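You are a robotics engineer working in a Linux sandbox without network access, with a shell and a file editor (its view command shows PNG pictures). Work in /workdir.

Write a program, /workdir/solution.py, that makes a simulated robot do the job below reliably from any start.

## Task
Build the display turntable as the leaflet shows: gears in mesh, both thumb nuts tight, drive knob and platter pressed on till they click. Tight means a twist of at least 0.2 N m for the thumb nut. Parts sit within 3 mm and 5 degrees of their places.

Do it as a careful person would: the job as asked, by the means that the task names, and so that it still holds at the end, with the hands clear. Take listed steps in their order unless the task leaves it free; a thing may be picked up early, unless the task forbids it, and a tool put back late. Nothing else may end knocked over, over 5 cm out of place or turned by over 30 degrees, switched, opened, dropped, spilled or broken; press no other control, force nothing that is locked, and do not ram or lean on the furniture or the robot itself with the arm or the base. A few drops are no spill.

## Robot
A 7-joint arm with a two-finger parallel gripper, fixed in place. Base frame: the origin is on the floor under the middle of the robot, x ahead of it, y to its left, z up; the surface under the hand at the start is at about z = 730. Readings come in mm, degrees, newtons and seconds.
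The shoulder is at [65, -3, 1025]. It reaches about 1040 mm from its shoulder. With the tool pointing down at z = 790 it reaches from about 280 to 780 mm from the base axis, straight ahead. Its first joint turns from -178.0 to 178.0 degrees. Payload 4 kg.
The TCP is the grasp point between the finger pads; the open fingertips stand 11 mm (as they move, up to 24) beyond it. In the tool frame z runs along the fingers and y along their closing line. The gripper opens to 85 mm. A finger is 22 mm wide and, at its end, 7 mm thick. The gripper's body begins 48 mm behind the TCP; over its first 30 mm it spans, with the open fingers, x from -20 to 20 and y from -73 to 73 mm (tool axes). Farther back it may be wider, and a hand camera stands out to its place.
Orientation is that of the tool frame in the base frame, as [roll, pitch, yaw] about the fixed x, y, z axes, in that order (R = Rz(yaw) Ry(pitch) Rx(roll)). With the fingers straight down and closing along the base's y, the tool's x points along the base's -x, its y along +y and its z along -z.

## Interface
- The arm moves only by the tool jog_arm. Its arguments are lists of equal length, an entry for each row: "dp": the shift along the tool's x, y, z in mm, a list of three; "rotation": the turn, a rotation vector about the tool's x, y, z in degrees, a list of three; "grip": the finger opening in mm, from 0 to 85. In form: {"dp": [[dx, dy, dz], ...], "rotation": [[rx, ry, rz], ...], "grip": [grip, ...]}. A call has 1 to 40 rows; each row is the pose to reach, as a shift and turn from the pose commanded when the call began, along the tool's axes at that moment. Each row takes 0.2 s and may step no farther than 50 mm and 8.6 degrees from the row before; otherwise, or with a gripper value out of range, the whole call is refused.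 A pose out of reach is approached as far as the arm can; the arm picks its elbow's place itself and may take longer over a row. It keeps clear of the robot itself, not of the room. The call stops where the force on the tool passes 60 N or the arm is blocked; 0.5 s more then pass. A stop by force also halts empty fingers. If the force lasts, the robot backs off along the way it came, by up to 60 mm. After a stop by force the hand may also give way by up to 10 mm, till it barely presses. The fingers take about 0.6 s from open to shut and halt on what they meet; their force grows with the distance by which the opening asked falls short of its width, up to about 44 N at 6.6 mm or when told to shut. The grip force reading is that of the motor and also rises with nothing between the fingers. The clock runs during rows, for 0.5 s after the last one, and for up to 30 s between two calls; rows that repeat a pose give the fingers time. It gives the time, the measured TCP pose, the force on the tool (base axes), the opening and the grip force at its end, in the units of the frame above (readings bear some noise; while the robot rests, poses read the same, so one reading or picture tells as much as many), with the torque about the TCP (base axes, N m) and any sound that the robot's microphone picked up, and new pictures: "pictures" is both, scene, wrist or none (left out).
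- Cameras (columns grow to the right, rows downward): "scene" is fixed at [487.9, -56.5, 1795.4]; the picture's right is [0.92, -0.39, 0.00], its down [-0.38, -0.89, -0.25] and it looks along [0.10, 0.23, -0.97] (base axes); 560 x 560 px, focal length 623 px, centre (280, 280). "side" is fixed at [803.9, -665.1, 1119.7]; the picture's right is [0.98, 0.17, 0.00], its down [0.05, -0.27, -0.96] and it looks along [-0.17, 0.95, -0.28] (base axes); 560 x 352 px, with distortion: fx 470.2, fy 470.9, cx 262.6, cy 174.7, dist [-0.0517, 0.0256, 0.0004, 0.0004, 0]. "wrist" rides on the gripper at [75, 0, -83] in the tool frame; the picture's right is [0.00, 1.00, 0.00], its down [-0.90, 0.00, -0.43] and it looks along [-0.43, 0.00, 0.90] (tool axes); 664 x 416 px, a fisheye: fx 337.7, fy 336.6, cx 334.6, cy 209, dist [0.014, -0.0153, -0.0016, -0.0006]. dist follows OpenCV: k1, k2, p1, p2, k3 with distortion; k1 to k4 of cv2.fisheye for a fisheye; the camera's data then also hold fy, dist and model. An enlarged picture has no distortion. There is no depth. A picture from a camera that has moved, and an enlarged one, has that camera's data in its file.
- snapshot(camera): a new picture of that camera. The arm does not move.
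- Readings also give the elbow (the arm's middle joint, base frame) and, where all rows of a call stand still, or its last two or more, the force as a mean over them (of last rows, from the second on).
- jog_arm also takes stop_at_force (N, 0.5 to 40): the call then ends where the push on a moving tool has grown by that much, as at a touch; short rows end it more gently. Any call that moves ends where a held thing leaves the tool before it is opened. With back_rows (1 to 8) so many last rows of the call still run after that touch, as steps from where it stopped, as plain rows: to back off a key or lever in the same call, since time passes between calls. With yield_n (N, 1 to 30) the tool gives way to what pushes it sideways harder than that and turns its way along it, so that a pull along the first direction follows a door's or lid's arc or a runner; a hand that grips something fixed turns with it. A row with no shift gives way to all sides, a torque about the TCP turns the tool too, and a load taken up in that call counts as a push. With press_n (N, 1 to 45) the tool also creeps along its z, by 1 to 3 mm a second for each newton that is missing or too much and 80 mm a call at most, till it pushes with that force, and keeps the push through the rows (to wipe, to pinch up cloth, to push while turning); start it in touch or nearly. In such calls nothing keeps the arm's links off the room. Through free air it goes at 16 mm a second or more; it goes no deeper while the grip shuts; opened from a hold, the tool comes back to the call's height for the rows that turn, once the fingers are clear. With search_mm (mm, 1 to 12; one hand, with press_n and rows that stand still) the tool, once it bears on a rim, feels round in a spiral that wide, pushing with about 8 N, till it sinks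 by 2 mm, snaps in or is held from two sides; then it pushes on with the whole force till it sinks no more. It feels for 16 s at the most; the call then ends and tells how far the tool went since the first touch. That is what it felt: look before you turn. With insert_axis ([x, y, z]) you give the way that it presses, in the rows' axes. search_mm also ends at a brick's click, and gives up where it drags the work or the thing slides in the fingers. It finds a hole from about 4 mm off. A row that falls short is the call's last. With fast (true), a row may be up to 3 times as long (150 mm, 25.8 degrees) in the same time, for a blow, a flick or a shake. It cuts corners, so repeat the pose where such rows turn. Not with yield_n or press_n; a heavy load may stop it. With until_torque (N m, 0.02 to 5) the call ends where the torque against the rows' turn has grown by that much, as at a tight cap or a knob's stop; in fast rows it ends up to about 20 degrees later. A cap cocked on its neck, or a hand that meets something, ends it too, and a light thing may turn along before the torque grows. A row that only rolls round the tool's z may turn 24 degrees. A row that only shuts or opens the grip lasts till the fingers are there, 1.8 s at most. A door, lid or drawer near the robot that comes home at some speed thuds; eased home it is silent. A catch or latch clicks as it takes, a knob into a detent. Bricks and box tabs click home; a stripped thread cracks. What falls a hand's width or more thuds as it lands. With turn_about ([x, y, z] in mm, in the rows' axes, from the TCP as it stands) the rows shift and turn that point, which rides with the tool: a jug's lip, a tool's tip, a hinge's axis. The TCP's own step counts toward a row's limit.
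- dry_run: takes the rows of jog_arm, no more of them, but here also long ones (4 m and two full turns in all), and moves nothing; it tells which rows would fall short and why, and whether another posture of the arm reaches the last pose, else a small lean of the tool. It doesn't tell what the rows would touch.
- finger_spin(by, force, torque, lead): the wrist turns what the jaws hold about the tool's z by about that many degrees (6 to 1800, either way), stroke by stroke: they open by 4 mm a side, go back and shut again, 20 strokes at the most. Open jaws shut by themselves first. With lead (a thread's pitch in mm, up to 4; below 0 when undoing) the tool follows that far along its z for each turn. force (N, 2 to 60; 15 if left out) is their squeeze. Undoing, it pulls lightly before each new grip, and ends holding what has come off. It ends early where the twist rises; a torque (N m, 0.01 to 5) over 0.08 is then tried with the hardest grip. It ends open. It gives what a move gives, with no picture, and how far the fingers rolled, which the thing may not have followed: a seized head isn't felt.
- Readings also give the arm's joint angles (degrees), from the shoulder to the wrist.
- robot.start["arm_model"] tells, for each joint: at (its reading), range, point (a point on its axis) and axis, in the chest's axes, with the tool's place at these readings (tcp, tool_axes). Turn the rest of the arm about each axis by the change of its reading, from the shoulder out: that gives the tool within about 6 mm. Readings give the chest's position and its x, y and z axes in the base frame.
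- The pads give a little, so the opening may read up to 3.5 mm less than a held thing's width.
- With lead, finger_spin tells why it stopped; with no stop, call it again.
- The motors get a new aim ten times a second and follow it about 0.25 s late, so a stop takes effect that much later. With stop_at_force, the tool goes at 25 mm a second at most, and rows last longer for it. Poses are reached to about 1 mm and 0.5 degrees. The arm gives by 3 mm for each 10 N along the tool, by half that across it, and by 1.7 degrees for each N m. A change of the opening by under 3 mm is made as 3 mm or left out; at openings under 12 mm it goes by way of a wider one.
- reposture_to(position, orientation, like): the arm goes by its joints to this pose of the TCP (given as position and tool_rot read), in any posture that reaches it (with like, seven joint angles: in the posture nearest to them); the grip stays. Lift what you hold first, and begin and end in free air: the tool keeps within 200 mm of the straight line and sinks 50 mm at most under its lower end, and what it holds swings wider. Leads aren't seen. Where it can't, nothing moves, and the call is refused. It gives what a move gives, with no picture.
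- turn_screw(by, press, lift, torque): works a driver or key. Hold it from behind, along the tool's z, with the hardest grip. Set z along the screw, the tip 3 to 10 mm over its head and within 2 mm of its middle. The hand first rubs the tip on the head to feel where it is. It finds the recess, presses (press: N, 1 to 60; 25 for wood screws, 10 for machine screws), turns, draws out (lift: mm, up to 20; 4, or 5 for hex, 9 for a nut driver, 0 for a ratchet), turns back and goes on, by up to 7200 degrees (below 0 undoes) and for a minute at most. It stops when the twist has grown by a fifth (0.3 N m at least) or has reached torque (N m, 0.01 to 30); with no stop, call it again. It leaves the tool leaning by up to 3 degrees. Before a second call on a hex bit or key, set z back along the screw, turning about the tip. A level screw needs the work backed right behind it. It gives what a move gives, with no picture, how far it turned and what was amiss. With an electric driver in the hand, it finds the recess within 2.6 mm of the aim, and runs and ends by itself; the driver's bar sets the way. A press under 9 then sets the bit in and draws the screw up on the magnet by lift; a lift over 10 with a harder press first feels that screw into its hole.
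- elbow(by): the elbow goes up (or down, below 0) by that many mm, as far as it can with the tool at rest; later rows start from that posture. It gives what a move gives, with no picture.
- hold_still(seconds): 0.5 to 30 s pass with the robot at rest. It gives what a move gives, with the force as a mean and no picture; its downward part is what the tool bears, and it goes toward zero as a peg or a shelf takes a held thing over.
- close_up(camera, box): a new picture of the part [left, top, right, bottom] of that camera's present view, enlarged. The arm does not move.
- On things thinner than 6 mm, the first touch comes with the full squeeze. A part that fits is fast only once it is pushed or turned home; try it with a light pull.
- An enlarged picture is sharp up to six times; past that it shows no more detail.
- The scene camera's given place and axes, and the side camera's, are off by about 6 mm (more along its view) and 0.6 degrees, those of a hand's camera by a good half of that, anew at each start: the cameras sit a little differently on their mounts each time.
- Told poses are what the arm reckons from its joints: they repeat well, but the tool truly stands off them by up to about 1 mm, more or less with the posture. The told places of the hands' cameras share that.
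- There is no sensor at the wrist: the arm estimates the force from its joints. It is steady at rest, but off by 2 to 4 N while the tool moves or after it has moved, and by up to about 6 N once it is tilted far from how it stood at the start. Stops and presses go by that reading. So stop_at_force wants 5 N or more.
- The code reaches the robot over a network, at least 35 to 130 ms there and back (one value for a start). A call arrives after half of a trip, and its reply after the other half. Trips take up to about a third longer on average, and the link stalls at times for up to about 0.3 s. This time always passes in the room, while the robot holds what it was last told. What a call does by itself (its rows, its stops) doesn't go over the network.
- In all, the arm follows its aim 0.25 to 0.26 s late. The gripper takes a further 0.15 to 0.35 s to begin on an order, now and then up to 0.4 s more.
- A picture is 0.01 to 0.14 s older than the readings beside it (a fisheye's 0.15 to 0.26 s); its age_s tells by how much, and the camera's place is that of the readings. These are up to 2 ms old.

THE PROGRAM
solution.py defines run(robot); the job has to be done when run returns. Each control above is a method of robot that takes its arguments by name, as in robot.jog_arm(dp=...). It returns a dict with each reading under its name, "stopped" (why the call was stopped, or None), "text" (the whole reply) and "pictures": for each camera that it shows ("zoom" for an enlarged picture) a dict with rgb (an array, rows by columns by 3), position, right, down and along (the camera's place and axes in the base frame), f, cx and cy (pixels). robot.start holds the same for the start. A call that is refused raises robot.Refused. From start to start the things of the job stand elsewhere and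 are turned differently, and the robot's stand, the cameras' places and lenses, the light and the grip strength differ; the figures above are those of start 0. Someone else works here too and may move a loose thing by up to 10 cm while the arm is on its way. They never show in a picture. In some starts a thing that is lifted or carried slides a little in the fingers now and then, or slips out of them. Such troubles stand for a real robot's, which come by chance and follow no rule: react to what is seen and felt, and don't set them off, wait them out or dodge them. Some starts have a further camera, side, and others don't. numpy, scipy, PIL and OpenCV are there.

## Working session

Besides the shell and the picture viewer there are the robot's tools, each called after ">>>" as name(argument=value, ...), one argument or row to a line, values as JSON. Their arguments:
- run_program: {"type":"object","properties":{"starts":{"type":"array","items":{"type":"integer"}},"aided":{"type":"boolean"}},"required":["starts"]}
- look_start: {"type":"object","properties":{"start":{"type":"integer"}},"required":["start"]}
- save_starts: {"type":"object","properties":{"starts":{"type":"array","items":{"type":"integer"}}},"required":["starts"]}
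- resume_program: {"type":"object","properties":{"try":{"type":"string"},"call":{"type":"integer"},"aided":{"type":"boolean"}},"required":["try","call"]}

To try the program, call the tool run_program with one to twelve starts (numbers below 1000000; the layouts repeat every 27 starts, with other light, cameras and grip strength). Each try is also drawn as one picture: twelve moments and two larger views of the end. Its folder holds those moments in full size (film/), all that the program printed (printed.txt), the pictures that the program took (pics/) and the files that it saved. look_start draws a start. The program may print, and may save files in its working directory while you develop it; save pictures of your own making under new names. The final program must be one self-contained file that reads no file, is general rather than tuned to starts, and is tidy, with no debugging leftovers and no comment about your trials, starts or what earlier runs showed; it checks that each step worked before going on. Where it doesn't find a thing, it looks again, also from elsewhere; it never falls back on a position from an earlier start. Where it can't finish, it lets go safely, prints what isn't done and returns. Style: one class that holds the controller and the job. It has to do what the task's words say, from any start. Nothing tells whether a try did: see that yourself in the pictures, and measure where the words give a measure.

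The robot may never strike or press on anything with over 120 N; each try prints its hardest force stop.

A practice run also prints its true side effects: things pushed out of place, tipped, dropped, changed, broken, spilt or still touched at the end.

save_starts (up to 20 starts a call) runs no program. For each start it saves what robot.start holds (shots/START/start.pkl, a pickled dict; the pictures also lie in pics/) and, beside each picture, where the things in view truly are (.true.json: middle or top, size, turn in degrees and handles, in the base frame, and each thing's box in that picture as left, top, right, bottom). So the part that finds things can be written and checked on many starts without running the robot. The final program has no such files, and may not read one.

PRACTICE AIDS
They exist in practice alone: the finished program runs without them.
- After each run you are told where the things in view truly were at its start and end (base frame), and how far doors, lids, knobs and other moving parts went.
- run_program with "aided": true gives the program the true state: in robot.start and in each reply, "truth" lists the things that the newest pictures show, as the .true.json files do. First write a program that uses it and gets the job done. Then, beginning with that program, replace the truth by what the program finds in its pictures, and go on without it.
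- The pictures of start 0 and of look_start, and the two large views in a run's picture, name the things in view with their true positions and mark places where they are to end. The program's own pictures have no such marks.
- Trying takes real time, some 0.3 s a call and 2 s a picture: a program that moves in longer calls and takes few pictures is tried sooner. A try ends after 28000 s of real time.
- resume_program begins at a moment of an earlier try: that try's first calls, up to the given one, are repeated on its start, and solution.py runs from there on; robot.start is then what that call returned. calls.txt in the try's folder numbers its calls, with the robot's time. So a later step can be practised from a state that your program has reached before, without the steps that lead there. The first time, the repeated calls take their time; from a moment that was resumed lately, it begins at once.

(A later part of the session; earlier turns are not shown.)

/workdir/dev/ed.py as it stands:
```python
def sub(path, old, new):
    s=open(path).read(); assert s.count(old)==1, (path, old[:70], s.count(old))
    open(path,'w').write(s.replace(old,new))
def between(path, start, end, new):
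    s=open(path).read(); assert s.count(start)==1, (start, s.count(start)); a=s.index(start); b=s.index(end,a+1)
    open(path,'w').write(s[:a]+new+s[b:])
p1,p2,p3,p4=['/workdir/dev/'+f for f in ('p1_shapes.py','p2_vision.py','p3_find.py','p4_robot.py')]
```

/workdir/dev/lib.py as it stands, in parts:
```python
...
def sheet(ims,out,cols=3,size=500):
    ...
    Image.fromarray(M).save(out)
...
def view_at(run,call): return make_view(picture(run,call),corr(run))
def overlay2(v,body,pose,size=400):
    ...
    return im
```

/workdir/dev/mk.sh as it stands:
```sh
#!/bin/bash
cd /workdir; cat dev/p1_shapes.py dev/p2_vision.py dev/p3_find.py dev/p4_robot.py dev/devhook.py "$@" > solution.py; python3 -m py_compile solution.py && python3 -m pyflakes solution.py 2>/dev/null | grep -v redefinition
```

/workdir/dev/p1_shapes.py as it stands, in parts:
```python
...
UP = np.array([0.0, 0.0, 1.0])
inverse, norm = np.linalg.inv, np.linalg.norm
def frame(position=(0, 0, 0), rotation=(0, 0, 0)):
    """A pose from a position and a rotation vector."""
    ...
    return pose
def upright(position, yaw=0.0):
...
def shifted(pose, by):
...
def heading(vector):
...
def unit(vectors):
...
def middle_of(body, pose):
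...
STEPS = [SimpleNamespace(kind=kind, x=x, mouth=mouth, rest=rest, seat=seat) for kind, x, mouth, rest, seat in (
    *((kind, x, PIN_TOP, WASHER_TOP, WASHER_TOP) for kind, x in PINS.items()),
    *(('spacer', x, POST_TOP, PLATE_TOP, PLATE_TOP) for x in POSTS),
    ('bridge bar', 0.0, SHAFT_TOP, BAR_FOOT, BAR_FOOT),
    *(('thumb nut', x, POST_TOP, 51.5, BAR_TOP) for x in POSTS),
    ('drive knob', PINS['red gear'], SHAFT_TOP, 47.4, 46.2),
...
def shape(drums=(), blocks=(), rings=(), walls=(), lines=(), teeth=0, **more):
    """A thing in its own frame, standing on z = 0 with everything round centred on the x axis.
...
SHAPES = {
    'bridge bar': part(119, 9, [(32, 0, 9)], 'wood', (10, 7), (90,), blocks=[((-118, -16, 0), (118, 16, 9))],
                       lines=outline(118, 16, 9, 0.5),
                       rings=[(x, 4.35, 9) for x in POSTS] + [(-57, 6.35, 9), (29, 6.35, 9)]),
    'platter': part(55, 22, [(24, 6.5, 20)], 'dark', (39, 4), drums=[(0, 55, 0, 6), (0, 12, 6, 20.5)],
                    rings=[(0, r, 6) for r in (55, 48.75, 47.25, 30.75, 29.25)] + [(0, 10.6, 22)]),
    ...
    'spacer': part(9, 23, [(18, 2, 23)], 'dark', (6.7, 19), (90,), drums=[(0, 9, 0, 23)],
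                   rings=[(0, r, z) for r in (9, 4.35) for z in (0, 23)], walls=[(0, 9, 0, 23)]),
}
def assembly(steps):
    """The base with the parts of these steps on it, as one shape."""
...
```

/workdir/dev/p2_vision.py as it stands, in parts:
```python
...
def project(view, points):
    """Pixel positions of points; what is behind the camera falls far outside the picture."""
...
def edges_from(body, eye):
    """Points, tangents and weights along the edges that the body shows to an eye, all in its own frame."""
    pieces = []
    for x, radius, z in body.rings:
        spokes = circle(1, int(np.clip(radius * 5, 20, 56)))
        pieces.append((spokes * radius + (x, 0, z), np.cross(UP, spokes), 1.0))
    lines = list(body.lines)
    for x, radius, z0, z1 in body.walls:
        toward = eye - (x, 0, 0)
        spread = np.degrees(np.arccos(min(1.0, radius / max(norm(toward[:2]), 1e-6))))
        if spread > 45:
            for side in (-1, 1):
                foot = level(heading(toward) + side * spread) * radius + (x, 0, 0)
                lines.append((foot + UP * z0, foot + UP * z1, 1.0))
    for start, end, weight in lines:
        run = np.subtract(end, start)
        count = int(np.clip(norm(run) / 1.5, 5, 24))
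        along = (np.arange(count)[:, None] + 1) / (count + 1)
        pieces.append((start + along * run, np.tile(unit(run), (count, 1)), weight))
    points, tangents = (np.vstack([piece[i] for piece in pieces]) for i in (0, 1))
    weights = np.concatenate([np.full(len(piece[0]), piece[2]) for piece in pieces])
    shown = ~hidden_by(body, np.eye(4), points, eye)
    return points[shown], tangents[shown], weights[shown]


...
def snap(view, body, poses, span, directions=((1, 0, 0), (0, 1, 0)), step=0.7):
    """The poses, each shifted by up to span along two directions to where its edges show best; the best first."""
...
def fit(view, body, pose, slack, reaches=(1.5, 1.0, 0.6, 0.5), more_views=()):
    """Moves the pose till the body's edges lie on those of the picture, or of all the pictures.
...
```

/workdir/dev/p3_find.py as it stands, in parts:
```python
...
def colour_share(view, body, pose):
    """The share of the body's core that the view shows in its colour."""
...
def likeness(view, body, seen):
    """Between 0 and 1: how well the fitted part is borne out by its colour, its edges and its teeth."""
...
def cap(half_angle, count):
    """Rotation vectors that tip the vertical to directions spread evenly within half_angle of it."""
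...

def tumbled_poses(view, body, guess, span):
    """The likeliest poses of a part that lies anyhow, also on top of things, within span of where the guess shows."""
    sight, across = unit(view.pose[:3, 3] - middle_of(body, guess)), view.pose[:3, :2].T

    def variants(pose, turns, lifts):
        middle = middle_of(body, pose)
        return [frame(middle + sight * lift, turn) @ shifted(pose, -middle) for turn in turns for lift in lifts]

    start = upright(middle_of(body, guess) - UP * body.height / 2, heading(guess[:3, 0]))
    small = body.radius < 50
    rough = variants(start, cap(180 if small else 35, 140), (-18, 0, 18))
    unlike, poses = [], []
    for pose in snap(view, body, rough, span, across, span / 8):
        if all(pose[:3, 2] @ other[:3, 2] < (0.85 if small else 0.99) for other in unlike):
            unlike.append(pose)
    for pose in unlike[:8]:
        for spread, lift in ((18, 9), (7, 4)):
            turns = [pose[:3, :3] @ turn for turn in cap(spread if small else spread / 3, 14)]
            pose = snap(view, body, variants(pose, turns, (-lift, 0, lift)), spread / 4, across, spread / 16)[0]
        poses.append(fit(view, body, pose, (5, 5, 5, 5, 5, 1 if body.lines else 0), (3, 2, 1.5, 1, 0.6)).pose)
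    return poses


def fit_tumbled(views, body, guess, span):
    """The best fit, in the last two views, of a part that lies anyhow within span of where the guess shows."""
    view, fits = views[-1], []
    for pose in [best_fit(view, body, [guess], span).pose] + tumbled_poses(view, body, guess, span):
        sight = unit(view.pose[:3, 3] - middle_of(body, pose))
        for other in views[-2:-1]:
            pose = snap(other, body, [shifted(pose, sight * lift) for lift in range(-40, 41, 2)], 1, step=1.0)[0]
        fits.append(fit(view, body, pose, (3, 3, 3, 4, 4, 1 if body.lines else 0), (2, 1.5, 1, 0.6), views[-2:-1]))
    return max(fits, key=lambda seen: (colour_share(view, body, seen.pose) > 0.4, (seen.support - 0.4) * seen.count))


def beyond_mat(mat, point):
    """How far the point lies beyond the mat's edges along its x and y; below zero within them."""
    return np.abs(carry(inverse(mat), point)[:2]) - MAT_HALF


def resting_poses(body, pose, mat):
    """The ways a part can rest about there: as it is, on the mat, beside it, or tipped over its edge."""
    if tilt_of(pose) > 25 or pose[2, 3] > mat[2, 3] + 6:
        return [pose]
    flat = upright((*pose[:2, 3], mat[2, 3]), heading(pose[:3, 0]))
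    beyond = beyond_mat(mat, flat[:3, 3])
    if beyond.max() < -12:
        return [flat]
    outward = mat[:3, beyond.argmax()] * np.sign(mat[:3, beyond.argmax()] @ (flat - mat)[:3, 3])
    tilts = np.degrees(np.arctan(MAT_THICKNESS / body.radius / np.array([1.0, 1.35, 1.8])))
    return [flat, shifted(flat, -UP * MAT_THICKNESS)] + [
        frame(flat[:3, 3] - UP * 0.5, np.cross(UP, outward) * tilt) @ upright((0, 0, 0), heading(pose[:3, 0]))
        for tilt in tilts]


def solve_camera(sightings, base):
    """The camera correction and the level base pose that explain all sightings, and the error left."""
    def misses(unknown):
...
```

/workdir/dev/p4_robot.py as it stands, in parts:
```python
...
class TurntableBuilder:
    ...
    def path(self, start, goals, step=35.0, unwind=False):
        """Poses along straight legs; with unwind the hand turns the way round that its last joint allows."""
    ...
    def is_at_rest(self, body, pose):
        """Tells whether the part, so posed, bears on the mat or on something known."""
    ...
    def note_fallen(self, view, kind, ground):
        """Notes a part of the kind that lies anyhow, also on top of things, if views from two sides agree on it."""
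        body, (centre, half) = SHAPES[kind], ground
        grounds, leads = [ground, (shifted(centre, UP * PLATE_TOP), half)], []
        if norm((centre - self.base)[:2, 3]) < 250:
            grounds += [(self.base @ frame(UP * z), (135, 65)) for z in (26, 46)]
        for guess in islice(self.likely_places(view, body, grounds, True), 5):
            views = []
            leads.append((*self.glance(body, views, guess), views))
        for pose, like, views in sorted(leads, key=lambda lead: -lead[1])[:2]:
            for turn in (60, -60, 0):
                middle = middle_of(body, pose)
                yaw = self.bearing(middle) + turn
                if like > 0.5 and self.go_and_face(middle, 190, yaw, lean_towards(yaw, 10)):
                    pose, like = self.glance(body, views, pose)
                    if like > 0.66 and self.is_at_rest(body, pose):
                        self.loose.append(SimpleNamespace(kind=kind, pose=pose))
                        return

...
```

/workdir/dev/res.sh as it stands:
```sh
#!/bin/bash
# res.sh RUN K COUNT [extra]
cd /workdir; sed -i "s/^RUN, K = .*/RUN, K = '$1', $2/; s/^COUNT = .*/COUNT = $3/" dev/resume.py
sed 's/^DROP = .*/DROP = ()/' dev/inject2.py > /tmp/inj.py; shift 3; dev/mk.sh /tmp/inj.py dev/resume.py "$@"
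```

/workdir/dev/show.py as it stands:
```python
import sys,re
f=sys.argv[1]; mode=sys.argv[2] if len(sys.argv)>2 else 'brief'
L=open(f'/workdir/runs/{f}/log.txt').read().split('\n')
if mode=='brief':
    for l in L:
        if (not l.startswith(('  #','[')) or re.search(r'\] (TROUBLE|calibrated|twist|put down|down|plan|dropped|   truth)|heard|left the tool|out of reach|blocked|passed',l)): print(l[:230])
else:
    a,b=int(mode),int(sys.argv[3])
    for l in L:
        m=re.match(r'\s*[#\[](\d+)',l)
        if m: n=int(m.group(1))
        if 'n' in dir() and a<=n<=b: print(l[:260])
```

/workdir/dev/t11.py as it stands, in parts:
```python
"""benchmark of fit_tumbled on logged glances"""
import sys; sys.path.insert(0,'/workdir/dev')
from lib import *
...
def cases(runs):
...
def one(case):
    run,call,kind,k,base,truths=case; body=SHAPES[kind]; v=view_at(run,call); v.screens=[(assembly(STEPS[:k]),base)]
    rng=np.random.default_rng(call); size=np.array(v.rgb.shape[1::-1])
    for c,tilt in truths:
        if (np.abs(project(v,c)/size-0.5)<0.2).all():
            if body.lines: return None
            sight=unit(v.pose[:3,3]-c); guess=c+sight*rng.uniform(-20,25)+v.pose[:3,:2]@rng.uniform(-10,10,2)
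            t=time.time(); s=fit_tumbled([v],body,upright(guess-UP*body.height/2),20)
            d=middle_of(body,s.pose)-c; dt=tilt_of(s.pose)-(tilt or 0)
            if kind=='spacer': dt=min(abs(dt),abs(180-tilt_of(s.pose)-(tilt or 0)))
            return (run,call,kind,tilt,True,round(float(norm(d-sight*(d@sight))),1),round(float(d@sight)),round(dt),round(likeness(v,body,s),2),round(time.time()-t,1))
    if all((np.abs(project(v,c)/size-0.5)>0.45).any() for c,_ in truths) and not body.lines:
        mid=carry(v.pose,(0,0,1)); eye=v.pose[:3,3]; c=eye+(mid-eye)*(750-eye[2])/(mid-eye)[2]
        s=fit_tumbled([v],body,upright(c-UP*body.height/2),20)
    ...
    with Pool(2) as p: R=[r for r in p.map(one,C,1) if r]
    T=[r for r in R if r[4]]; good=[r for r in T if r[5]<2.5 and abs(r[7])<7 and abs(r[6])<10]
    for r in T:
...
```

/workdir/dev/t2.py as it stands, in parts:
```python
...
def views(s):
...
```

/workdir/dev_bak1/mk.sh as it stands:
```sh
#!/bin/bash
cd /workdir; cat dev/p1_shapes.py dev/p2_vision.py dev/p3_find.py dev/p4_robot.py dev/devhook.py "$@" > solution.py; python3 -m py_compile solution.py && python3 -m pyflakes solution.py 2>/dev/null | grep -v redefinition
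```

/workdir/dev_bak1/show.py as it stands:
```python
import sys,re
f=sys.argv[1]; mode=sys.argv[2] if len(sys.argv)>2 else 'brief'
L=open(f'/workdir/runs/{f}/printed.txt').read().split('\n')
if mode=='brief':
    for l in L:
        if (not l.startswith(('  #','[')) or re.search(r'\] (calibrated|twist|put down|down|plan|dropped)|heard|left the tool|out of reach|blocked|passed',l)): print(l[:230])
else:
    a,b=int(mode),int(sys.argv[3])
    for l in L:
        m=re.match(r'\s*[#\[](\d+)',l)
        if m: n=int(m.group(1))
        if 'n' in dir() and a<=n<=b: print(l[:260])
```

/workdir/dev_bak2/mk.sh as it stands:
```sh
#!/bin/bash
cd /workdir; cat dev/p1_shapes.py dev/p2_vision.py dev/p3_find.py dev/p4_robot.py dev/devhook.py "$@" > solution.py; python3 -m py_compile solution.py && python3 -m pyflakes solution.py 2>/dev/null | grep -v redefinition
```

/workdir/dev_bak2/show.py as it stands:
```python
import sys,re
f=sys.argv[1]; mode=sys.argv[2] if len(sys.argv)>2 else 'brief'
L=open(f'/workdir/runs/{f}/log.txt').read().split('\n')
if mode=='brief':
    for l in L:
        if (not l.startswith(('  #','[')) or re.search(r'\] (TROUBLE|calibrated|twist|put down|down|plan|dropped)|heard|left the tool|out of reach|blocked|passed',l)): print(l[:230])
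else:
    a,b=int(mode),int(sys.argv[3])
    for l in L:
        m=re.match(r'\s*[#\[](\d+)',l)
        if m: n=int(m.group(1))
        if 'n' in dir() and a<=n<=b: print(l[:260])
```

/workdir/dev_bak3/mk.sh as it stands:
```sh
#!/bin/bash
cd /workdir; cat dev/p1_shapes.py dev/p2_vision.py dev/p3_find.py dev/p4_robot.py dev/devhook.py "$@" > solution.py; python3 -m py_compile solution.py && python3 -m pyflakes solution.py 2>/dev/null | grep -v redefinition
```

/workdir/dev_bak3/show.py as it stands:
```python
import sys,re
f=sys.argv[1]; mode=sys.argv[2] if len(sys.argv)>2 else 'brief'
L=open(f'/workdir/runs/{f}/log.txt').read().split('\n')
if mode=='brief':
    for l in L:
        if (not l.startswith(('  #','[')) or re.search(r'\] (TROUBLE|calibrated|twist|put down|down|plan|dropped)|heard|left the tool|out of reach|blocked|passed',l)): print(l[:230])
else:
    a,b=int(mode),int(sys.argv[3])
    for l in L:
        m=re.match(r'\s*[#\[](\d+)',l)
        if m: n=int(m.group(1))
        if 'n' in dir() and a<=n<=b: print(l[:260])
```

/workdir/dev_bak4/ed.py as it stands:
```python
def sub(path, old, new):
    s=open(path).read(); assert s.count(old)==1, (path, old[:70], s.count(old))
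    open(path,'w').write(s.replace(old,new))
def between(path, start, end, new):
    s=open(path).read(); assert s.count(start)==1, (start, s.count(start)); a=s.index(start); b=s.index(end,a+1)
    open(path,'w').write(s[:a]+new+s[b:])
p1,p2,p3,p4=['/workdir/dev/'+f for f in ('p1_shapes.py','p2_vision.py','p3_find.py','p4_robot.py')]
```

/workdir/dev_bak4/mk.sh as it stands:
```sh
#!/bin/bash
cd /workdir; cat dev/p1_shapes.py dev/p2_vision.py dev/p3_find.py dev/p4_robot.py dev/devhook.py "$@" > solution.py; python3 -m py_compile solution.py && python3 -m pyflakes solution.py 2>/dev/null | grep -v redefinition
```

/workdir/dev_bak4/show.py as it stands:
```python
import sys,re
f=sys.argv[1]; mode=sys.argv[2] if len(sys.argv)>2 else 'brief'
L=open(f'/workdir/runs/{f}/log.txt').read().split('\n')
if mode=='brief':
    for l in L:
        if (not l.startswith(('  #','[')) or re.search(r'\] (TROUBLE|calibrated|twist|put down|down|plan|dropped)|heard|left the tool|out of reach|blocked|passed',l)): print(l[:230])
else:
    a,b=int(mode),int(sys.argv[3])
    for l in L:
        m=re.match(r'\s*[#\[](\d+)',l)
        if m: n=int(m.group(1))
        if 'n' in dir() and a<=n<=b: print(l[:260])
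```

```bash
cd /workdir; cp dev/p3_find.py /tmp/p3_old.py; cat > /tmp/e.py <<'EOF'
import sys; sys.path.insert(0,'/workdir/dev')
from ed import *
between(p3, "def tumbled_poses(", "def beyond_mat(", '''def fit_tumbled(views, body, guess, span):
    """The best fit, in the last two views, of a part that lies anyhow within span of where the guess shows."""
    view, small = views[-1], body.radius < 50
    sight, across = unit(view.pose[:3, 3] - middle_of(body, guess)), view.pose[:3, :2].T

    def variants(pose, spread, count, lifts):
        middle = middle_of(body, pose)
        return [frame(middle + sight * lift, pose[:3, :3] @ turn) @ shifted(pose, -middle)
                for turn in cap(spread if small else spread / 5, count) for lift in lifts]

    def fitted(pose):
        for other in views[-2:-1]:
            pose = snap(other, body, variants(pose, 0, 1, range(-40, 41, 2)), 1, step=1.0)[0]
        return fit(view, body, pose, (5, 5, 5, 5, 5, 1 if body.lines else 0), (2, 1.5, 1, 0.6), views[-2:-1])

    def merit(seen):
        return colour_share(view, body, seen.pose) > 0.4, (seen.support - 0.4) * seen.count

    level_pose = upright(middle_of(body, guess) - UP * body.height / 2, heading(guess[:3, 0]))
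    starts = [snap(view, body, variants(pose, 0, 1, range(-30, 31, 5)), span, across, span / 20)[0]
              for pose in (guess, level_pose)]
    for pose in snap(view, body, variants(level_pose, 180, 140, (-18, 0, 18)), span, across, span / 8):
        if len(starts) < 9 and all(pose[:3, 2] @ other[:3, 2] < (0.85 if small else 0.99) for other in starts[2:]):
            starts.append(pose)
    fits = [fitted(pose) for pose in starts[:2]]
    fits += [fitted(snap(view, body, variants(pose, 18, 14, (-10, 0, 10)), 4.5, across, 1.1)[0]) for pose in starts[2:]]
    for rank in (0, 1, 2, 0):
        pose = sorted(fits, key=merit)[-1 - rank].pose
        fits += map(fitted, snap(view, body, variants(pose, 14, 10, range(-24, 25, 6)), 2, across, 0.7)[:2])
    return max(fits, key=merit)


''')
sub('/workdir/dev/t11.py', "            if body.lines: return None\n", "            if body.lines or (kind=='spacer' and c[2]>752 and not tilt): return None\n")
sub('/workdir/dev/t11.py', "r[5]<2.5", "r[5]<4.5")
EOF
python3 /tmp/e.py; time python3 dev/t11.py 024_start0 024_start2 024_start4 024_start6
```

```text
BAD ('024_start2', 150, 'red gear', 110, True, 8.6, -14, -39, 0.51, 4.7)
BAD ('024_start2', 152, 'red gear', 110, True, 5.9, 14, -39, 0.5, 4.8)
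BAD ('024_start2', 153, 'red gear', 110, True, 5.8, 17, -39, 0.54, 4.7)
BAD ('024_start4', 181, 'red gear', 126, True, 15.7, 4, -17, 0.56, 4.9)
BAD ('024_start4', 349, 'spacer', 90, True, 5.4, -47, 1, 0.78, 4.0)
BAD ('024_start6', 65, 'white gear', 4, True, 4.9, -51, 54, 0.38, 4.4)
BAD ('024_start6', 76, 'white gear', 4, True, 3.7, 16, -2, 0.4, 4.8)
BAD ('024_start6', 79, 'white gear', 4, True, 3.5, 15, -2, 0.44, 4.6)
BAD ('024_start6', 88, 'white gear', 4, True, 0.7, 12, 2, 0.45, 4.7)
BAD ('024_start6', 273, 'spacer', 90, True, 2.7, -16, 13, 0.83, 4.0)
BAD ('024_start6', 279, 'spacer', 90, True, 9.1, 1, 79, 0.61, 3.0)
38 of 49 time 4.108163265306122
white gear true [0.67, 0.69, 0.7, 0.83, 0.87, 1.0, 1.0, 1.0, 1.0, 1.0, 1.0, 1.0, 1.0, 1.0, 1.0, 1.0, 1.0, 1.0] 
   false [0.0, 0.0]
yellow gear true [0.87, 0.89, 1.0, 1.0, 1.0, 1.0, 1.0, 1.0, 1.0] 
   false [0.76, 0.59, 0.47, 0.0, 0.0, 0.0, 0.0, 0.0, 0.0, 0.0, 0.0, 0.0]
red gear true [0.77, 0.8, 0.81, 0.83] 
   false [0.0, 0.0, 0.0, 0.0]
spacer true [0.83, 0.88, 0.88, 0.93, 0.96, 0.96, 1.0] 
   false [0.89, 0.77, 0.65, 0.64, 0.62, 0.61, 0.57, 0.56, 0.49, 0.42, 0.0, 0.0]
real	2m35.200s
user	4m58.490s
sys	0m2.917s
```

```bash
cd /workdir; cat > /tmp/t.py <<'EOF'
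import sys; sys.path.insert(0,'/workdir/dev')
from lib import *
import t11
want=[('024_start2',150),('024_start2',152),('024_start4',181),('024_start4',349),('024_start6',65),('024_start6',76),('024_start6',273),('024_start6',279)]
ims=[]
for run,call,kind,k,base,truths in t11.cases(['024_start2','024_start4','024_start6']):
    if (run,call) not in want: continue
    body=SHAPES[kind]; v=view_at(run,call); v.screens=[(assembly(STEPS[:k]),base)]; rng=np.random.default_rng(call); size=np.array(v.rgb.shape[1::-1])
    c=min((c for c,_ in truths),key=lambda c:norm(project(v,c)/size-0.5))
    sight=unit(v.pose[:3,3]-c); guess=c+sight*rng.uniform(-20,25)+v.pose[:3,:2]@rng.uniform(-10,10,2)
    s=fit_tumbled([v],body,upright(guess-UP*body.height/2),20); o=overlay2(v,body,s.pose,520); x,y=(project(v,c)*520/size[0]).astype(int)
    ims.append(o[max(0,y-165):y+165,max(0,x-165):x+165])
sheet(ims,'/tmp/m.png',4,330)
EOF
python3 /tmp/t.py
```

```text
(no output)
```

View /tmp/m.png

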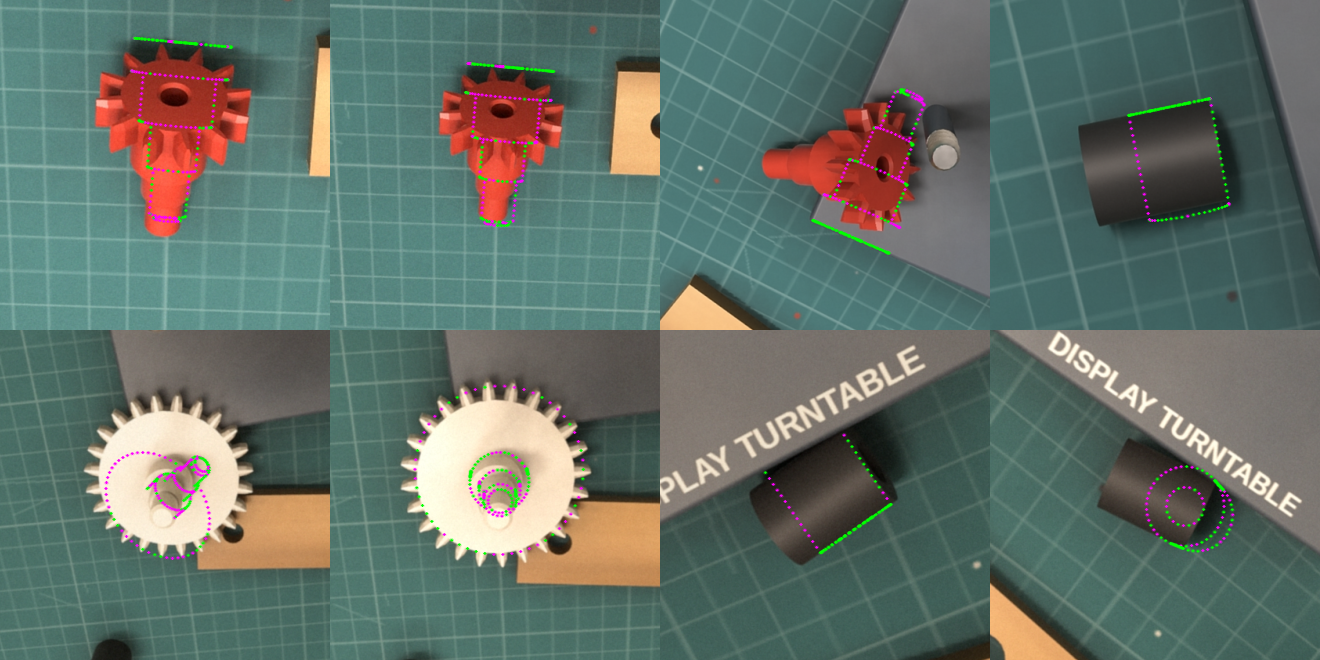

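```bash
cd /workdir; cat > /tmp/e.py <<'EOF'
import sys; sys.path.insert(0,'/workdir/dev')
from ed import *
sub(p2, '''        pieces.append((spokes * radius + (x, 0, z), np.cross(UP, spokes), 1.0))
''', '''        toward = unit(eye - (x, 0, z))
        if abs(toward[2]) < 0.2:
            spokes = spokes[spokes @ toward > 0.3]
        pieces.append((spokes * radius + (x, 0, z), np.cross(UP, spokes), 1.0))
''')
sub(p1, "rings=[(0, r, z) for r in (9, 4.35) for z in (0, 23)]", "rings=[(0, r, z) for r in (9, 4.35) for z in (0, 23)]")
EOF
python3 /tmp/e.py; time python3 dev/t11.py 024_start0 024_start2 024_start4 024_start6
```

```text
BAD ('024_start0', 355, 'spacer', 90, True, 0.5, 6, 39, 0.57, 3.1)
BAD ('024_start2', 153, 'red gear', 110, True, 4.8, 3, -23, 0.48, 4.4)
BAD ('024_start4', 181, 'red gear', 126, True, 0.1, 5, -86, 0.3, 4.4)
BAD ('024_start6', 65, 'white gear', 4, True, 13.5, -33, 172, 0.84, 3.3)
BAD ('024_start6', 75, 'white gear', 4, True, 12.1, -34, 172, 0.8, 3.5)
BAD ('024_start6', 76, 'white gear', 4, True, 3.7, 16, -2, 0.4, 3.7)
BAD ('024_start6', 79, 'white gear', 4, True, 3.5, 15, -2, 0.44, 3.9)
BAD ('024_start6', 88, 'white gear', 4, True, 0.7, 12, 2, 0.45, 3.7)
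BAD ('024_start6', 279, 'spacer', 90, True, 9.1, 1, 79, 0.61, 2.5)
40 of 49 time 3.483673469387755
white gear true [0.67, 0.69, 0.7, 0.83, 0.87, 1.0, 1.0, 1.0, 1.0, 1.0, 1.0, 1.0, 1.0, 1.0, 1.0, 1.0, 1.0] 
   false [0.0, 0.0]
yellow gear true [0.87, 0.89, 1.0, 1.0, 1.0, 1.0, 1.0, 1.0, 1.0] 
   false [0.55, 0.49, 0.49, 0.0, 0.0, 0.0, 0.0, 0.0, 0.0, 0.0, 0.0, 0.0]
red gear true [0.77, 0.8, 0.81, 0.81, 0.85, 0.88] 
   false [0.0, 0.0, 0.0, 0.0]
spacer true [0.81, 0.83, 0.88, 0.93, 0.96, 0.97, 0.97, 0.99] 
   false [0.68, 0.61, 0.6, 0.59, 0.54, 0.43, 0.39, 0.38, 0.38, 0.34, 0.0, 0.0]
real	2m16.989s
user	4m26.726s
sys	0m2.755s
```

```bash
cd /workdir; cat > /tmp/e.py <<'EOF'
import sys; sys.path.insert(0,'/workdir/dev')
from ed import *
sub(p3, "        return colour_share(view, body, seen.pose) > 0.4, (seen.support - 0.4) * seen.count\n", "        return (likeness(view, body, seen) + seen.support - 0.8) * seen.count\n")
between(p3, "    starts = [snap(view, body, variants(pose, 0, 1, range(-30", "    for rank in (0, 1, 2, 0):", '''    fits, unlike = [], []
    for pose in (guess, level_pose):
        fits += map(fitted, snap(view, body, variants(pose, 0, 1, range(-30, 31, 6)), span, across, span / 20)[:6])
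    for pose in snap(view, body, variants(level_pose, 180, 140, (-18, 0, 18)), span, across, span / 8):
        if len(unlike) < 8 and all(pose[:3, 2] @ other[:3, 2] < (0.85 if small else 0.99) for other in unlike):
            unlike.append(pose)
            fits.append(fitted(snap(view, body, variants(pose, 18, 14, (-10, 0, 10)), 4.5, across, 1.1)[0]))
''')
sub(p4, "if like > 0.66 and self.is_at_rest(body, pose):", "if like > 0.72 and self.is_at_rest(body, pose):")
EOF
python3 /tmp/e.py; python3 dev/t11.py 024_start0 024_start2 024_start4 024_start6; dev/res.sh 024_start0 5 1
```

```text
BAD ('024_start0', 355, 'spacer', 90, True, 6.5, -53, 5, 0.74, 3.4)
BAD ('024_start2', 153, 'red gear', 110, True, 4.8, 3, -23, 0.48, 4.7)
BAD ('024_start6', 63, 'white gear', 4, True, 13.7, -33, 172, 0.82, 4.1)
BAD ('024_start6', 65, 'white gear', 4, True, 13.5, -33, 172, 0.84, 3.8)
BAD ('024_start6', 279, 'spacer', 90, True, 9.1, 1, 79, 0.61, 3.0)
44 of 49 time 3.9265306122448975
white gear true [0.59, 0.77, 0.83, 0.87, 0.94, 0.95, 1.0, 1.0, 1.0, 1.0, 1.0, 1.0, 1.0, 1.0, 1.0, 1.0, 1.0, 1.0, 1.0, 1.0] 
   false [0.0, 0.0]
yellow gear true [0.87, 0.89, 1.0, 1.0, 1.0, 1.0, 1.0, 1.0, 1.0] 
   false [0.55, 0.49, 0.49, 0.0, 0.0, 0.0, 0.0, 0.0, 0.0, 0.0, 0.0, 0.0]
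red gear true [0.77, 0.79, 0.8, 0.81, 0.81, 0.85, 0.88] 
   false [0.0, 0.0, 0.0, 0.0]
spacer true [0.81, 0.83, 0.88, 0.93, 0.96, 0.97, 0.97, 0.99] 
   false [0.73, 0.71, 0.61, 0.59, 0.58, 0.55, 0.54, 0.45, 0.38, 0.34, 0.0, 0.0]
```

>>> resume_program(
  try="024_start0",
  call=417,
  aided=true,
)

```text
start 0: the program ran to its end; ended at 1235 s after 87 calls; force stops 0; side effects: none; picture: runs/028_start0/film.png
truly, at the start (base frame, mm): turntable base middle [647.0, 270.0, 760.0], turned 150.0 degrees; red gear middle [456.0, 512.0, 754.0], turned 70.0 degrees; yellow gear middle [363.0, 398.0, 742.0], turned -141.0 degrees; white gear middle [487.0, 425.0, 754.0], turned -141.0 degrees; bridge bar middle [527.0, 237.0, 736.0], turned -45.0 degrees; spacer middle [290.0, 426.0, 743.0], turned -159.0 degrees; spacer middle [447.0, 372.0, 743.0], turned 82.0 degrees; model mount middle [721.0, 92.0, 765.0], turned 86.0 degrees; thumb nut middle [414.0, 263.0, 738.0], turned 11.0 degrees; thumb nut middle [641.0, 88.0, 738.0], turned -140.0 degrees; drive knob middle [779.0, 5.0, 742.0], turned -111.0 degrees; platter middle [887.0, 126.0, 743.0], turned 170.0 degrees; yellow lead middle [227.0, 587.0, 732.0]; yellow plug middle [328.0, 660.0, 736.0], turned -45.0 degrees; yellow plug middle [299.0, 688.0, 736.0], turned -45.0 degrees; blue lead middle [152.0, 661.0, 732.0]
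truly, at the end (base frame, mm): turntable base middle [647.0, 270.0, 760.0], turned 150.0 degrees; red gear middle [696.0, 242.0, 768.0], turned -24.0 degrees; yellow gear middle [665.0, 260.0, 756.0], turned -113.0 degrees; white gear middle [622.0, 285.0, 768.0], turned -149.0 degrees; bridge bar middle [647.0, 270.0, 771.0], turned 149.0 degrees; spacer middle [558.0, 323.0, 755.0], turned -16.0 degrees; spacer middle [736.0, 219.0, 755.0], turned 51.0 degrees; model mount middle [721.0, 92.0, 765.0], turned 86.0 degrees; thumb nut middle [414.0, 263.0, 738.0], turned 11.0 degrees; thumb nut middle [641.0, 88.0, 738.0], turned -140.0 degrees; drive knob middle [779.0, 5.0, 742.0], turned -111.0 degrees; platter middle [887.0, 126.0, 743.0], turned 170.0 degrees; leaflet middle [738.0, 448.0, 865.0], turned -45.0 degrees
```

```bash
cd /workdir; python3 dev/show.py 028_start0 | cut -c1-200; dev/res.sh 024_start6 4 2
```

```text
  #27 elbow by=300 -> [317.1, 567.1, 812.3] F[2.4, -1.4, -0.7] Tz0.2 w85.2 q[77, 53, 14, 70, -2, 55, -66] t1040.8 ['out of reach, approached as far as the arm can: row 1']
[46] plan push bridge bar (544.06 267.94 739.68 | yaw 149.52 tip -13.24 -22.65) (543.29 298.16 775.10 | yaw -90.48 tip 0.00 -0.00) [-0.0, -45.0, 0.0]
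[53] plan bridge bar (541.24 261.11 732.34 | yaw 149.50 tip 0.00 0.00) (476.62 299.17 757.56 | yaw -30.50 tip -0.00 -0.00) 0 25.08 48
[56]    truth bridge bar [542.0, 261.0, 736.0] tilt 180 on base [85.0, 61.0, 4.0]
[63] put down (444.64 475.54 732.69 | yaw -44.97 tip -0.00 -0.00)
[66] plan bridge bar (444.64 475.54 732.41 | yaw -44.97 tip 0.00 -0.00) (444.64 475.54 757.63 | yaw 135.03 tip -0.00 -0.00) 0 38.86 48
[69]    truth bridge bar [445.0, 475.0, 736.0] tilt 180 on base [277.0, -74.0, 4.0]
[82] down (-0.65 -0.14 35.03 | yaw -0.26 tip -0.10 0.20)
```

>>> resume_program(
  try="024_start6",
  call=292,
  aided=true,
)

```text
start 6: the program ran to its end; ended at 1049 s after 120 calls; force stops 0; side effects: none; picture: runs/029_start6/film.png
truly, at the start (base frame, mm): turntable base middle [601.0, 340.0, 760.0], turned -41.0 degrees; red gear middle [323.0, 507.0, 754.0], turned 88.0 degrees; yellow gear middle [490.0, 666.0, 742.0], turned 177.0 degrees; white gear middle [395.0, 444.0, 754.0], turned 77.0 degrees; bridge bar middle [539.0, 256.0, 736.0], turned 130.0 degrees; spacer middle [415.0, 251.0, 743.0], turned 125.0 degrees; spacer middle [387.0, 337.0, 743.0], turned 77.0 degrees; model mount middle [941.0, 225.0, 765.0], turned 49.0 degrees; thumb nut middle [647.0, 133.0, 738.0], turned 74.0 degrees; thumb nut middle [719.0, 6.0, 738.0], turned -14.0 degrees; drive knob middle [773.0, 81.0, 742.0], turned 82.0 degrees; platter middle [747.0, 196.0, 743.0], turned -45.0 degrees; yellow lead middle [227.0, 587.0, 732.0]; yellow plug middle [328.0, 660.0, 736.0], turned -45.0 degrees; yellow plug middle [299.0, 688.0, 736.0], turned -45.0 degrees; blue lead middle [152.0, 661.0, 732.0]
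truly, at the end (base frame, mm): turntable base middle [601.0, 340.0, 760.0], turned -41.0 degrees; red gear middle [557.0, 377.0, 768.0], turned 119.0 degrees; yellow gear middle [584.0, 354.0, 756.0], turned 165.0 degrees; white gear middle [622.0, 321.0, 768.0], turned 84.0 degrees; bridge bar middle [601.0, 340.0, 771.0], turned -41.0 degrees; spacer middle [679.0, 273.0, 755.0], turned 162.0 degrees; spacer middle [523.0, 408.0, 755.0], turned 33.0 degrees; model mount middle [941.0, 225.0, 765.0], turned 49.0 degrees; thumb nut middle [647.0, 133.0, 738.0], turned 74.0 degrees; thumb nut middle [719.0, 6.0, 738.0], turned -14.0 degrees; drive knob middle [773.0, 81.0, 742.0], turned 82.0 degrees; platter middle [747.0, 196.0, 743.0], turned -45.0 degrees; leaflet middle [726.0, 461.0, 865.0], turned -45.0 degrees; yellow plug middle [328.0, 660.0, 736.0], turned -45.0 degrees
```

```bash
cd /workdir; python3 dev/show.py 029_start6 | cut -c1-200
```

```text
[37] plan push spacer (634.98 240.58 739.81 | yaw 55.62 tip 48.20 -30.97) (614.06 270.24 768.66 | yaw -64.38 tip 0.00 0.00) [19.0, -41.0, 0.0]
[65] plan spacer (657.04 204.17 739.82 | yaw -117.90 tip 50.62 -26.84) (635.68 215.49 756.64 | yaw -27.93 tip -41.21 21.85) -36 2.50 27
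[68]    truth spacer [646.0, 210.0, 740.0] tilt 90 on base [119.0, -69.0, 8.0]
[75] put down (692.26 82.04 733.27 | yaw -176.47 tip -0.42 -0.32)
[78] plan spacer (692.26 82.04 731.97 | yaw -176.47 tip 0.00 -0.00) (692.26 82.04 760.06 | yaw 7.38 tip -0.00 -0.00) 0 29.38 34
[81]    truth spacer [692.0, 82.0, 743.0] tilt 0 on base [237.0, -136.0, 11.0]
[94] down (103.10 0.18 11.51 | yaw -93.39 tip -0.10 -0.10)
[99] plan bridge bar (532.76 240.62 732.20 | yaw 135.01 tip 0.00 0.00) (532.76 240.62 757.42 | yaw -44.99 tip -0.00 -0.00) 0 39.10 48
[102]    truth bridge bar [532.0, 240.0, 736.0] tilt 0 on base [13.0, -120.0, 4.0]
[115] down (0.55 0.13 34.93 | yaw 0.01 tip 0.00 0.10)
```

```bash
cd /workdir; cp -r dev/*.py dev_bak4/; sed -i 's/^DROP = .*/DROP = range(6, 11)/' dev/inject2.py; dev/mk.sh dev/inject2.py
```

```text
(no output)
```

>>> run_program(
  starts=[7,8,9,10],
  aided=true,
)

```text
start 7: the program crashed; ended at 1 s after 2 calls; force stops 0; side effects: none; picture: runs/030_start7/film.png
truly, at the start (base frame, mm): turntable base middle [592.0, 338.0, 760.0], turned -43.0 degrees; red gear middle [491.0, 489.0, 754.0], turned 17.0 degrees; yellow gear middle [305.0, 471.0, 742.0], turned 28.0 degrees; white gear middle [467.0, 680.0, 754.0], turned -173.0 degrees; bridge bar middle [483.0, 324.0, 736.0], turned 136.0 degrees; spacer middle [302.0, 394.0, 743.0], turned -24.0 degrees; spacer middle [344.0, 407.0, 743.0], turned 155.0 degrees; model mount middle [632.0, 159.0, 765.0], turned 22.0 degrees; thumb nut middle [667.0, 97.0, 738.0], turned 99.0 degrees; thumb nut middle [648.0, 31.0, 738.0], turned -36.0 degrees; drive knob middle [471.0, 226.0, 742.0], turned -163.0 degrees; platter middle [788.0, 124.0, 743.0], turned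 -43.0 degrees; yellow lead middle [191.0, 623.0, 732.0]
truly, at the end (base frame, mm): turntable base middle [592.0, 338.0, 760.0], turned -43.0 degrees; red gear middle [491.0, 489.0, 754.0], turned 17.0 degrees; yellow gear middle [305.0, 471.0, 742.0], turned 28.0 degrees; white gear middle [467.0, 680.0, 754.0], turned -173.0 degrees; bridge bar middle [483.0, 324.0, 736.0], turned 136.0 degrees; spacer middle [302.0, 394.0, 743.0], turned -24.0 degrees; spacer middle [344.0, 407.0, 743.0], turned 155.0 degrees; model mount middle [632.0, 159.0, 765.0], turned 22.0 degrees; thumb nut middle [667.0, 97.0, 738.0], turned 99.0 degrees; thumb nut middle [648.0, 31.0, 738.0], turned -36.0 degrees; drive knob middle [471.0, 226.0, 742.0], turned -163.0 degrees; platter middle [788.0, 124.0, 743.0], turned -43.0 degrees; yellow lead middle [191.0, 623.0, 732.0]
Traceback (most recent call last):
  File "solution.py", line 1646, in run
    TurntableBuilder(_Spy(robot)).build()
    ~~~~~~~~~~~~~~~~~~~~~~~~~~~~~~~~~~~^^
  File "solution.py", line 1608, in build
    stage()
    ~~~~~^^
  File "solution.py", line 1599, in assemble
    self.get_bearings()
    ~~~~~~~~~~~~~~~~~^^
  File "solution.py", line 943, in get_bearings
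    if self.find_bench('wrist' if aside == 0 else 'scene') and self.calibrate():
       ~~~~~~~~~~~~~~~^^^^^^^^^^^^^^^^^^^^^^^^^^^^^^^^^^^^
  File "solution.py", line 957, in find_bench
    return leaflet.support > 0.4 and self.find_base(camera, self.mat, MAT_HALF)
                                     ~~~~~~~~~~~~~~^^^^^^^^^^^^^^^^^^^^^^^^^^^^
  File "solution.py", line 962, in find_base
    places = (pose for _, pose in spot(wide, body, ground, half)
                                  ~~~~^^^^^^^^^^^^^^^^^^^^^^^^^^
  File "solution.py", line 577, in spot
    attitudes, merits = attitudes_of(body, fallen), []
                        ~~~~~~~~~~~~^^^^^^^^^^^^^^
  File "solution.py", line 547, in attitudes_of
    return [shifted(pose, -middle_of(body, pose) * (1, 1, 0) - UP * lowest(body, pose)) for pose in poses]
                                                                    ~~~~~~^^^^^^^^^^^^
  File "solution.py", line 97, in lowest
    return carry(pose, body.hull)[:, 2].min()
                       ^^^^^^^^^
AttributeError: 'types.SimpleNamespace' object has no attribute 'hull'

start 8: the program crashed; ended at 1 s after 2 calls; force stops 0; side effects: none; picture: runs/030_start8/film.png
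truly, at the start (base frame, mm): turntable base middle [534.0, 401.0, 760.0], turned -43.0 degrees; red gear middle [434.0, 756.0, 754.0], turned 96.0 degrees; yellow gear middle [266.0, 390.0, 742.0], turned 48.0 degrees; white gear middle [366.0, 551.0, 754.0], turned 135.0 degrees; bridge bar middle [402.0, 367.0, 736.0], turned 121.0 degrees; spacer middle [278.0, 578.0, 743.0], turned -32.0 degrees; spacer middle [239.0, 463.0, 743.0], turned 63.0 degrees; model mount middle [737.0, 264.0, 765.0], turned 54.0 degrees; thumb nut middle [811.0, 389.0, 738.0], turned 177.0 degrees; thumb nut middle [533.0, 213.0, 738.0], turned 33.0 degrees; drive knob middle [648.0, 253.0, 742.0], turned 150.0 degrees; platter middle [709.0, 77.0, 743.0], turned 147.0 degrees; leaflet middle [618.0, 564.0, 865.0], turned -47.0 degrees
truly, at the end (base frame, mm): turntable base middle [534.0, 401.0, 760.0], turned -43.0 degrees; red gear middle [434.0, 756.0, 754.0], turned 96.0 degrees; yellow gear middle [266.0, 390.0, 742.0], turned 48.0 degrees; white gear middle [366.0, 551.0, 754.0], turned 135.0 degrees; bridge bar middle [402.0, 367.0, 736.0], turned 121.0 degrees; spacer middle [278.0, 578.0, 743.0], turned -32.0 degrees; spacer middle [239.0, 463.0, 743.0], turned 63.0 degrees; model mount middle [737.0, 264.0, 765.0], turned 54.0 degrees; thumb nut middle [811.0, 389.0, 738.0], turned 177.0 degrees; thumb nut middle [533.0, 213.0, 738.0], turned 33.0 degrees; drive knob middle [648.0, 253.0, 742.0], turned 150.0 degrees; platter middle [709.0, 77.0, 743.0], turned 147.0 degrees; leaflet middle [618.0, 564.0, 865.0], turned -47.0 degrees
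Traceback (most recent call last):
  File "solution.py", line 1646, in run
    TurntableBuilder(_Spy(robot)).build()
    ~~~~~~~~~~~~~~~~~~~~~~~~~~~~~~~~~~~^^
  File "solution.py", line 1608, in build
    stage()
    ~~~~~^^
  File "solution.py", line 1599, in assemble
    self.get_bearings()
    ~~~~~~~~~~~~~~~~~^^
  File "solution.py", line 943, in get_bearings
    if self.find_bench('wrist' if aside == 0 else 'scene') and self.calibrate():
       ~~~~~~~~~~~~~~~^^^^^^^^^^^^^^^^^^^^^^^^^^^^^^^^^^^^
  File "solution.py", line 957, in find_bench
    return leaflet.support > 0.4 and self.find_base(camera, self.mat, MAT_HALF)
                                     ~~~~~~~~~~~~~~^^^^^^^^^^^^^^^^^^^^^^^^^^^^
  File "solution.py", line 962, in find_base
    places = (pose for _, pose in spot(wide, body, ground, half)
                                  ~~~~^^^^^^^^^^^^^^^^^^^^^^^^^^
  File "solution.py", line 577, in spot
    attitudes, merits = attitudes_of(body, fallen), []
                        ~~~~~~~~~~~~^^^^^^^^^^^^^^
  File "solution.py", line 547, in attitudes_of
    return [shifted(pose, -middle_of(body, pose) * (1, 1, 0) - UP * lowest(body, pose)) for pose in poses]
                                                                    ~~~~~~^^^^^^^^^^^^
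  File "solution.py", line 97, in lowest
    return carry(pose, body.hull)[:, 2].min()
                       ^^^^^^^^^
AttributeError: 'types.SimpleNamespace' object has no attribute 'hull'

start 9: the program crashed; ended at 1 s after 2 calls; force stops 0; side effects: none; picture: runs/030_start9/film.png
truly, at the start (base frame, mm): turntable base middle [616.0, 44.0, 760.0], turned -89.0 degrees; red gear middle [646.0, 374.0, 754.0], turned 159.0 degrees; yellow gear middle [640.0, 272.0, 742.0], turned 116.0 degrees; white gear middle [502.0, 261.0, 754.0], turned -60.0 degrees; bridge bar middle [500.0, 54.0, 736.0], turned 101.0 degrees; spacer middle [461.0, 339.0, 743.0], turned 21.0 degrees; spacer middle [572.0, 388.0, 743.0], turned -104.0 degrees; model mount middle [762.0, -290.0, 765.0], turned 66.0 degrees; thumb nut middle [706.0, -223.0, 738.0], turned 49.0 degrees; thumb nut middle [662.0, -298.0, 738.0], turned 56.0 degrees; drive knob middle [488.0, -235.0, 742.0], turned -153.0 degrees; platter middle [607.0, -181.0, 743.0], turned -103.0 degrees; leaflet middle [789.0, 45.0, 865.0], turned -90.0 degrees
truly, at the end (base frame, mm): turntable base middle [616.0, 44.0, 760.0], turned -89.0 degrees; red gear middle [646.0, 374.0, 754.0], turned 159.0 degrees; yellow gear middle [640.0, 272.0, 742.0], turned 116.0 degrees; white gear middle [502.0, 261.0, 754.0], turned -60.0 degrees; bridge bar middle [500.0, 54.0, 736.0], turned 101.0 degrees; spacer middle [461.0, 339.0, 743.0], turned 21.0 degrees; spacer middle [572.0, 388.0, 743.0], turned -104.0 degrees; model mount middle [762.0, -290.0, 765.0], turned 66.0 degrees; thumb nut middle [706.0, -223.0, 738.0], turned 49.0 degrees; thumb nut middle [662.0, -298.0, 738.0],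 turned 56.0 degrees; drive knob middle [488.0, -235.0, 742.0], turned -153.0 degrees; platter middle [607.0, -181.0, 743.0], turned -103.0 degrees; leaflet middle [789.0, 45.0, 865.0], turned -90.0 degrees
Traceback (most recent call last):
  File "solution.py", line 1646, in run
    TurntableBuilder(_Spy(robot)).build()
    ~~~~~~~~~~~~~~~~~~~~~~~~~~~~~~~~~~~^^
  File "solution.py", line 1608, in build
    stage()
    ~~~~~^^
  File "solution.py", line 1599, in assemble
    self.get_bearings()
    ~~~~~~~~~~~~~~~~~^^
  File "solution.py", line 943, in get_bearings
    if self.find_bench('wrist' if aside == 0 else 'scene') and self.calibrate():
       ~~~~~~~~~~~~~~~^^^^^^^^^^^^^^^^^^^^^^^^^^^^^^^^^^^^
  File "solution.py", line 957, in find_bench
    return leaflet.support > 0.4 and self.find_base(camera, self.mat, MAT_HALF)
                                     ~~~~~~~~~~~~~~^^^^^^^^^^^^^^^^^^^^^^^^^^^^
  File "solution.py", line 962, in find_base
    places = (pose for _, pose in spot(wide, body, ground, half)
                                  ~~~~^^^^^^^^^^^^^^^^^^^^^^^^^^
  File "solution.py", line 577, in spot
    attitudes, merits = attitudes_of(body, fallen), []
                        ~~~~~~~~~~~~^^^^^^^^^^^^^^
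  File "solution.py", line 547, in attitudes_of
    return [shifted(pose, -middle_of(body, pose) * (1, 1, 0) - UP * lowest(body, pose)) for pose in poses]
                                                                    ~~~~~~^^^^^^^^^^^^
  File "solution.py", line 97, in lowest
    return carry(pose, body.hull)[:, 2].min()
                       ^^^^^^^^^
AttributeError: 'types.SimpleNamespace' object has no attribute 'hull'

start 10: the program crashed; ended at 1 s after 2 calls; force stops 0; side effects: none; picture: runs/030_start10/film.png
truly, at the start (base frame, mm): turntable base middle [540.0, 268.0, 760.0], turned 135.0 degrees; red gear middle [434.0, 621.0, 754.0], turned -60.0 degrees; yellow gear middle [391.0, 209.0, 742.0], turned -151.0 degrees; white gear middle [359.0, 390.0, 754.0], turned 73.0 degrees; bridge bar middle [492.0, 205.0, 736.0], turned -44.0 degrees; spacer middle [253.0, 313.0, 741.0], turned 171.0 degrees; spacer middle [375.0, 573.0, 743.0], turned -16.0 degrees; model mount middle [727.0, 17.0, 765.0], turned -40.0 degrees; thumb nut middle [642.0, -31.0, 738.0], turned 97.0 degrees; thumb nut middle [650.0, 89.0, 738.0], turned -81.0 degrees; drive knob middle [613.0, 34.0, 742.0], turned 72.0 degrees; platter middle [762.0, 129.0, 743.0], turned -48.0 degrees; leaflet middle [636.0, 420.0, 865.0], turned -46.0 degrees
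truly, at the end (base frame, mm): turntable base middle [540.0, 268.0, 760.0], turned 135.0 degrees; red gear middle [434.0, 621.0, 754.0], turned -60.0 degrees; yellow gear middle [391.0, 209.0, 742.0], turned -151.0 degrees; white gear middle [359.0, 390.0, 754.0], turned 73.0 degrees; bridge bar middle [492.0, 205.0, 736.0], turned -44.0 degrees; spacer middle [253.0, 313.0, 741.0], turned 171.0 degrees; spacer middle [375.0, 573.0, 743.0], turned -16.0 degrees; model mount middle [727.0, 17.0, 765.0], turned -40.0 degrees; thumb nut middle [642.0, -31.0, 738.0], turned 97.0 degrees; thumb nut middle [650.0, 89.0, 738.0], turned -81.0 degrees; drive knob middle [613.0, 34.0, 742.0], turned 72.0 degrees; platter middle [762.0, 129.0, 743.0], turned -48.0 degrees; leaflet middle [636.0, 420.0, 865.0], turned -46.0 degrees
Traceback (most recent call last):
  File "solution.py", line 1646, in run
    TurntableBuilder(_Spy(robot)).build()
    ~~~~~~~~~~~~~~~~~~~~~~~~~~~~~~~~~~~^^
  File "solution.py", line 1608, in build
    stage()
    ~~~~~^^
  File "solution.py", line 1599, in assemble
    self.get_bearings()
    ~~~~~~~~~~~~~~~~~^^
  File "solution.py", line 943, in get_bearings
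    if self.find_bench('wrist' if aside == 0 else 'scene') and self.calibrate():
       ~~~~~~~~~~~~~~~^^^^^^^^^^^^^^^^^^^^^^^^^^^^^^^^^^^^
  File "solution.py", line 957, in find_bench
    return leaflet.support > 0.4 and self.find_base(camera, self.mat, MAT_HALF)
                                     ~~~~~~~~~~~~~~^^^^^^^^^^^^^^^^^^^^^^^^^^^^
  File "solution.py", line 962, in find_base
    places = (pose for _, pose in spot(wide, body, ground, half)
                                  ~~~~^^^^^^^^^^^^^^^^^^^^^^^^^^
  File "solution.py", line 577, in spot
    attitudes, merits = attitudes_of(body, fallen), []
                        ~~~~~~~~~~~~^^^^^^^^^^^^^^
  File "solution.py", line 547, in attitudes_of
    return [shifted(pose, -middle_of(body, pose) * (1, 1, 0) - UP * lowest(body, pose)) for pose in poses]
                                                                    ~~~~~~^^^^^^^^^^^^
  File "solution.py", line 97, in lowest
    return carry(pose, body.hull)[:, 2].min()
                       ^^^^^^^^^
AttributeError: 'types.SimpleNamespace' object has no attribute 'hull'
```

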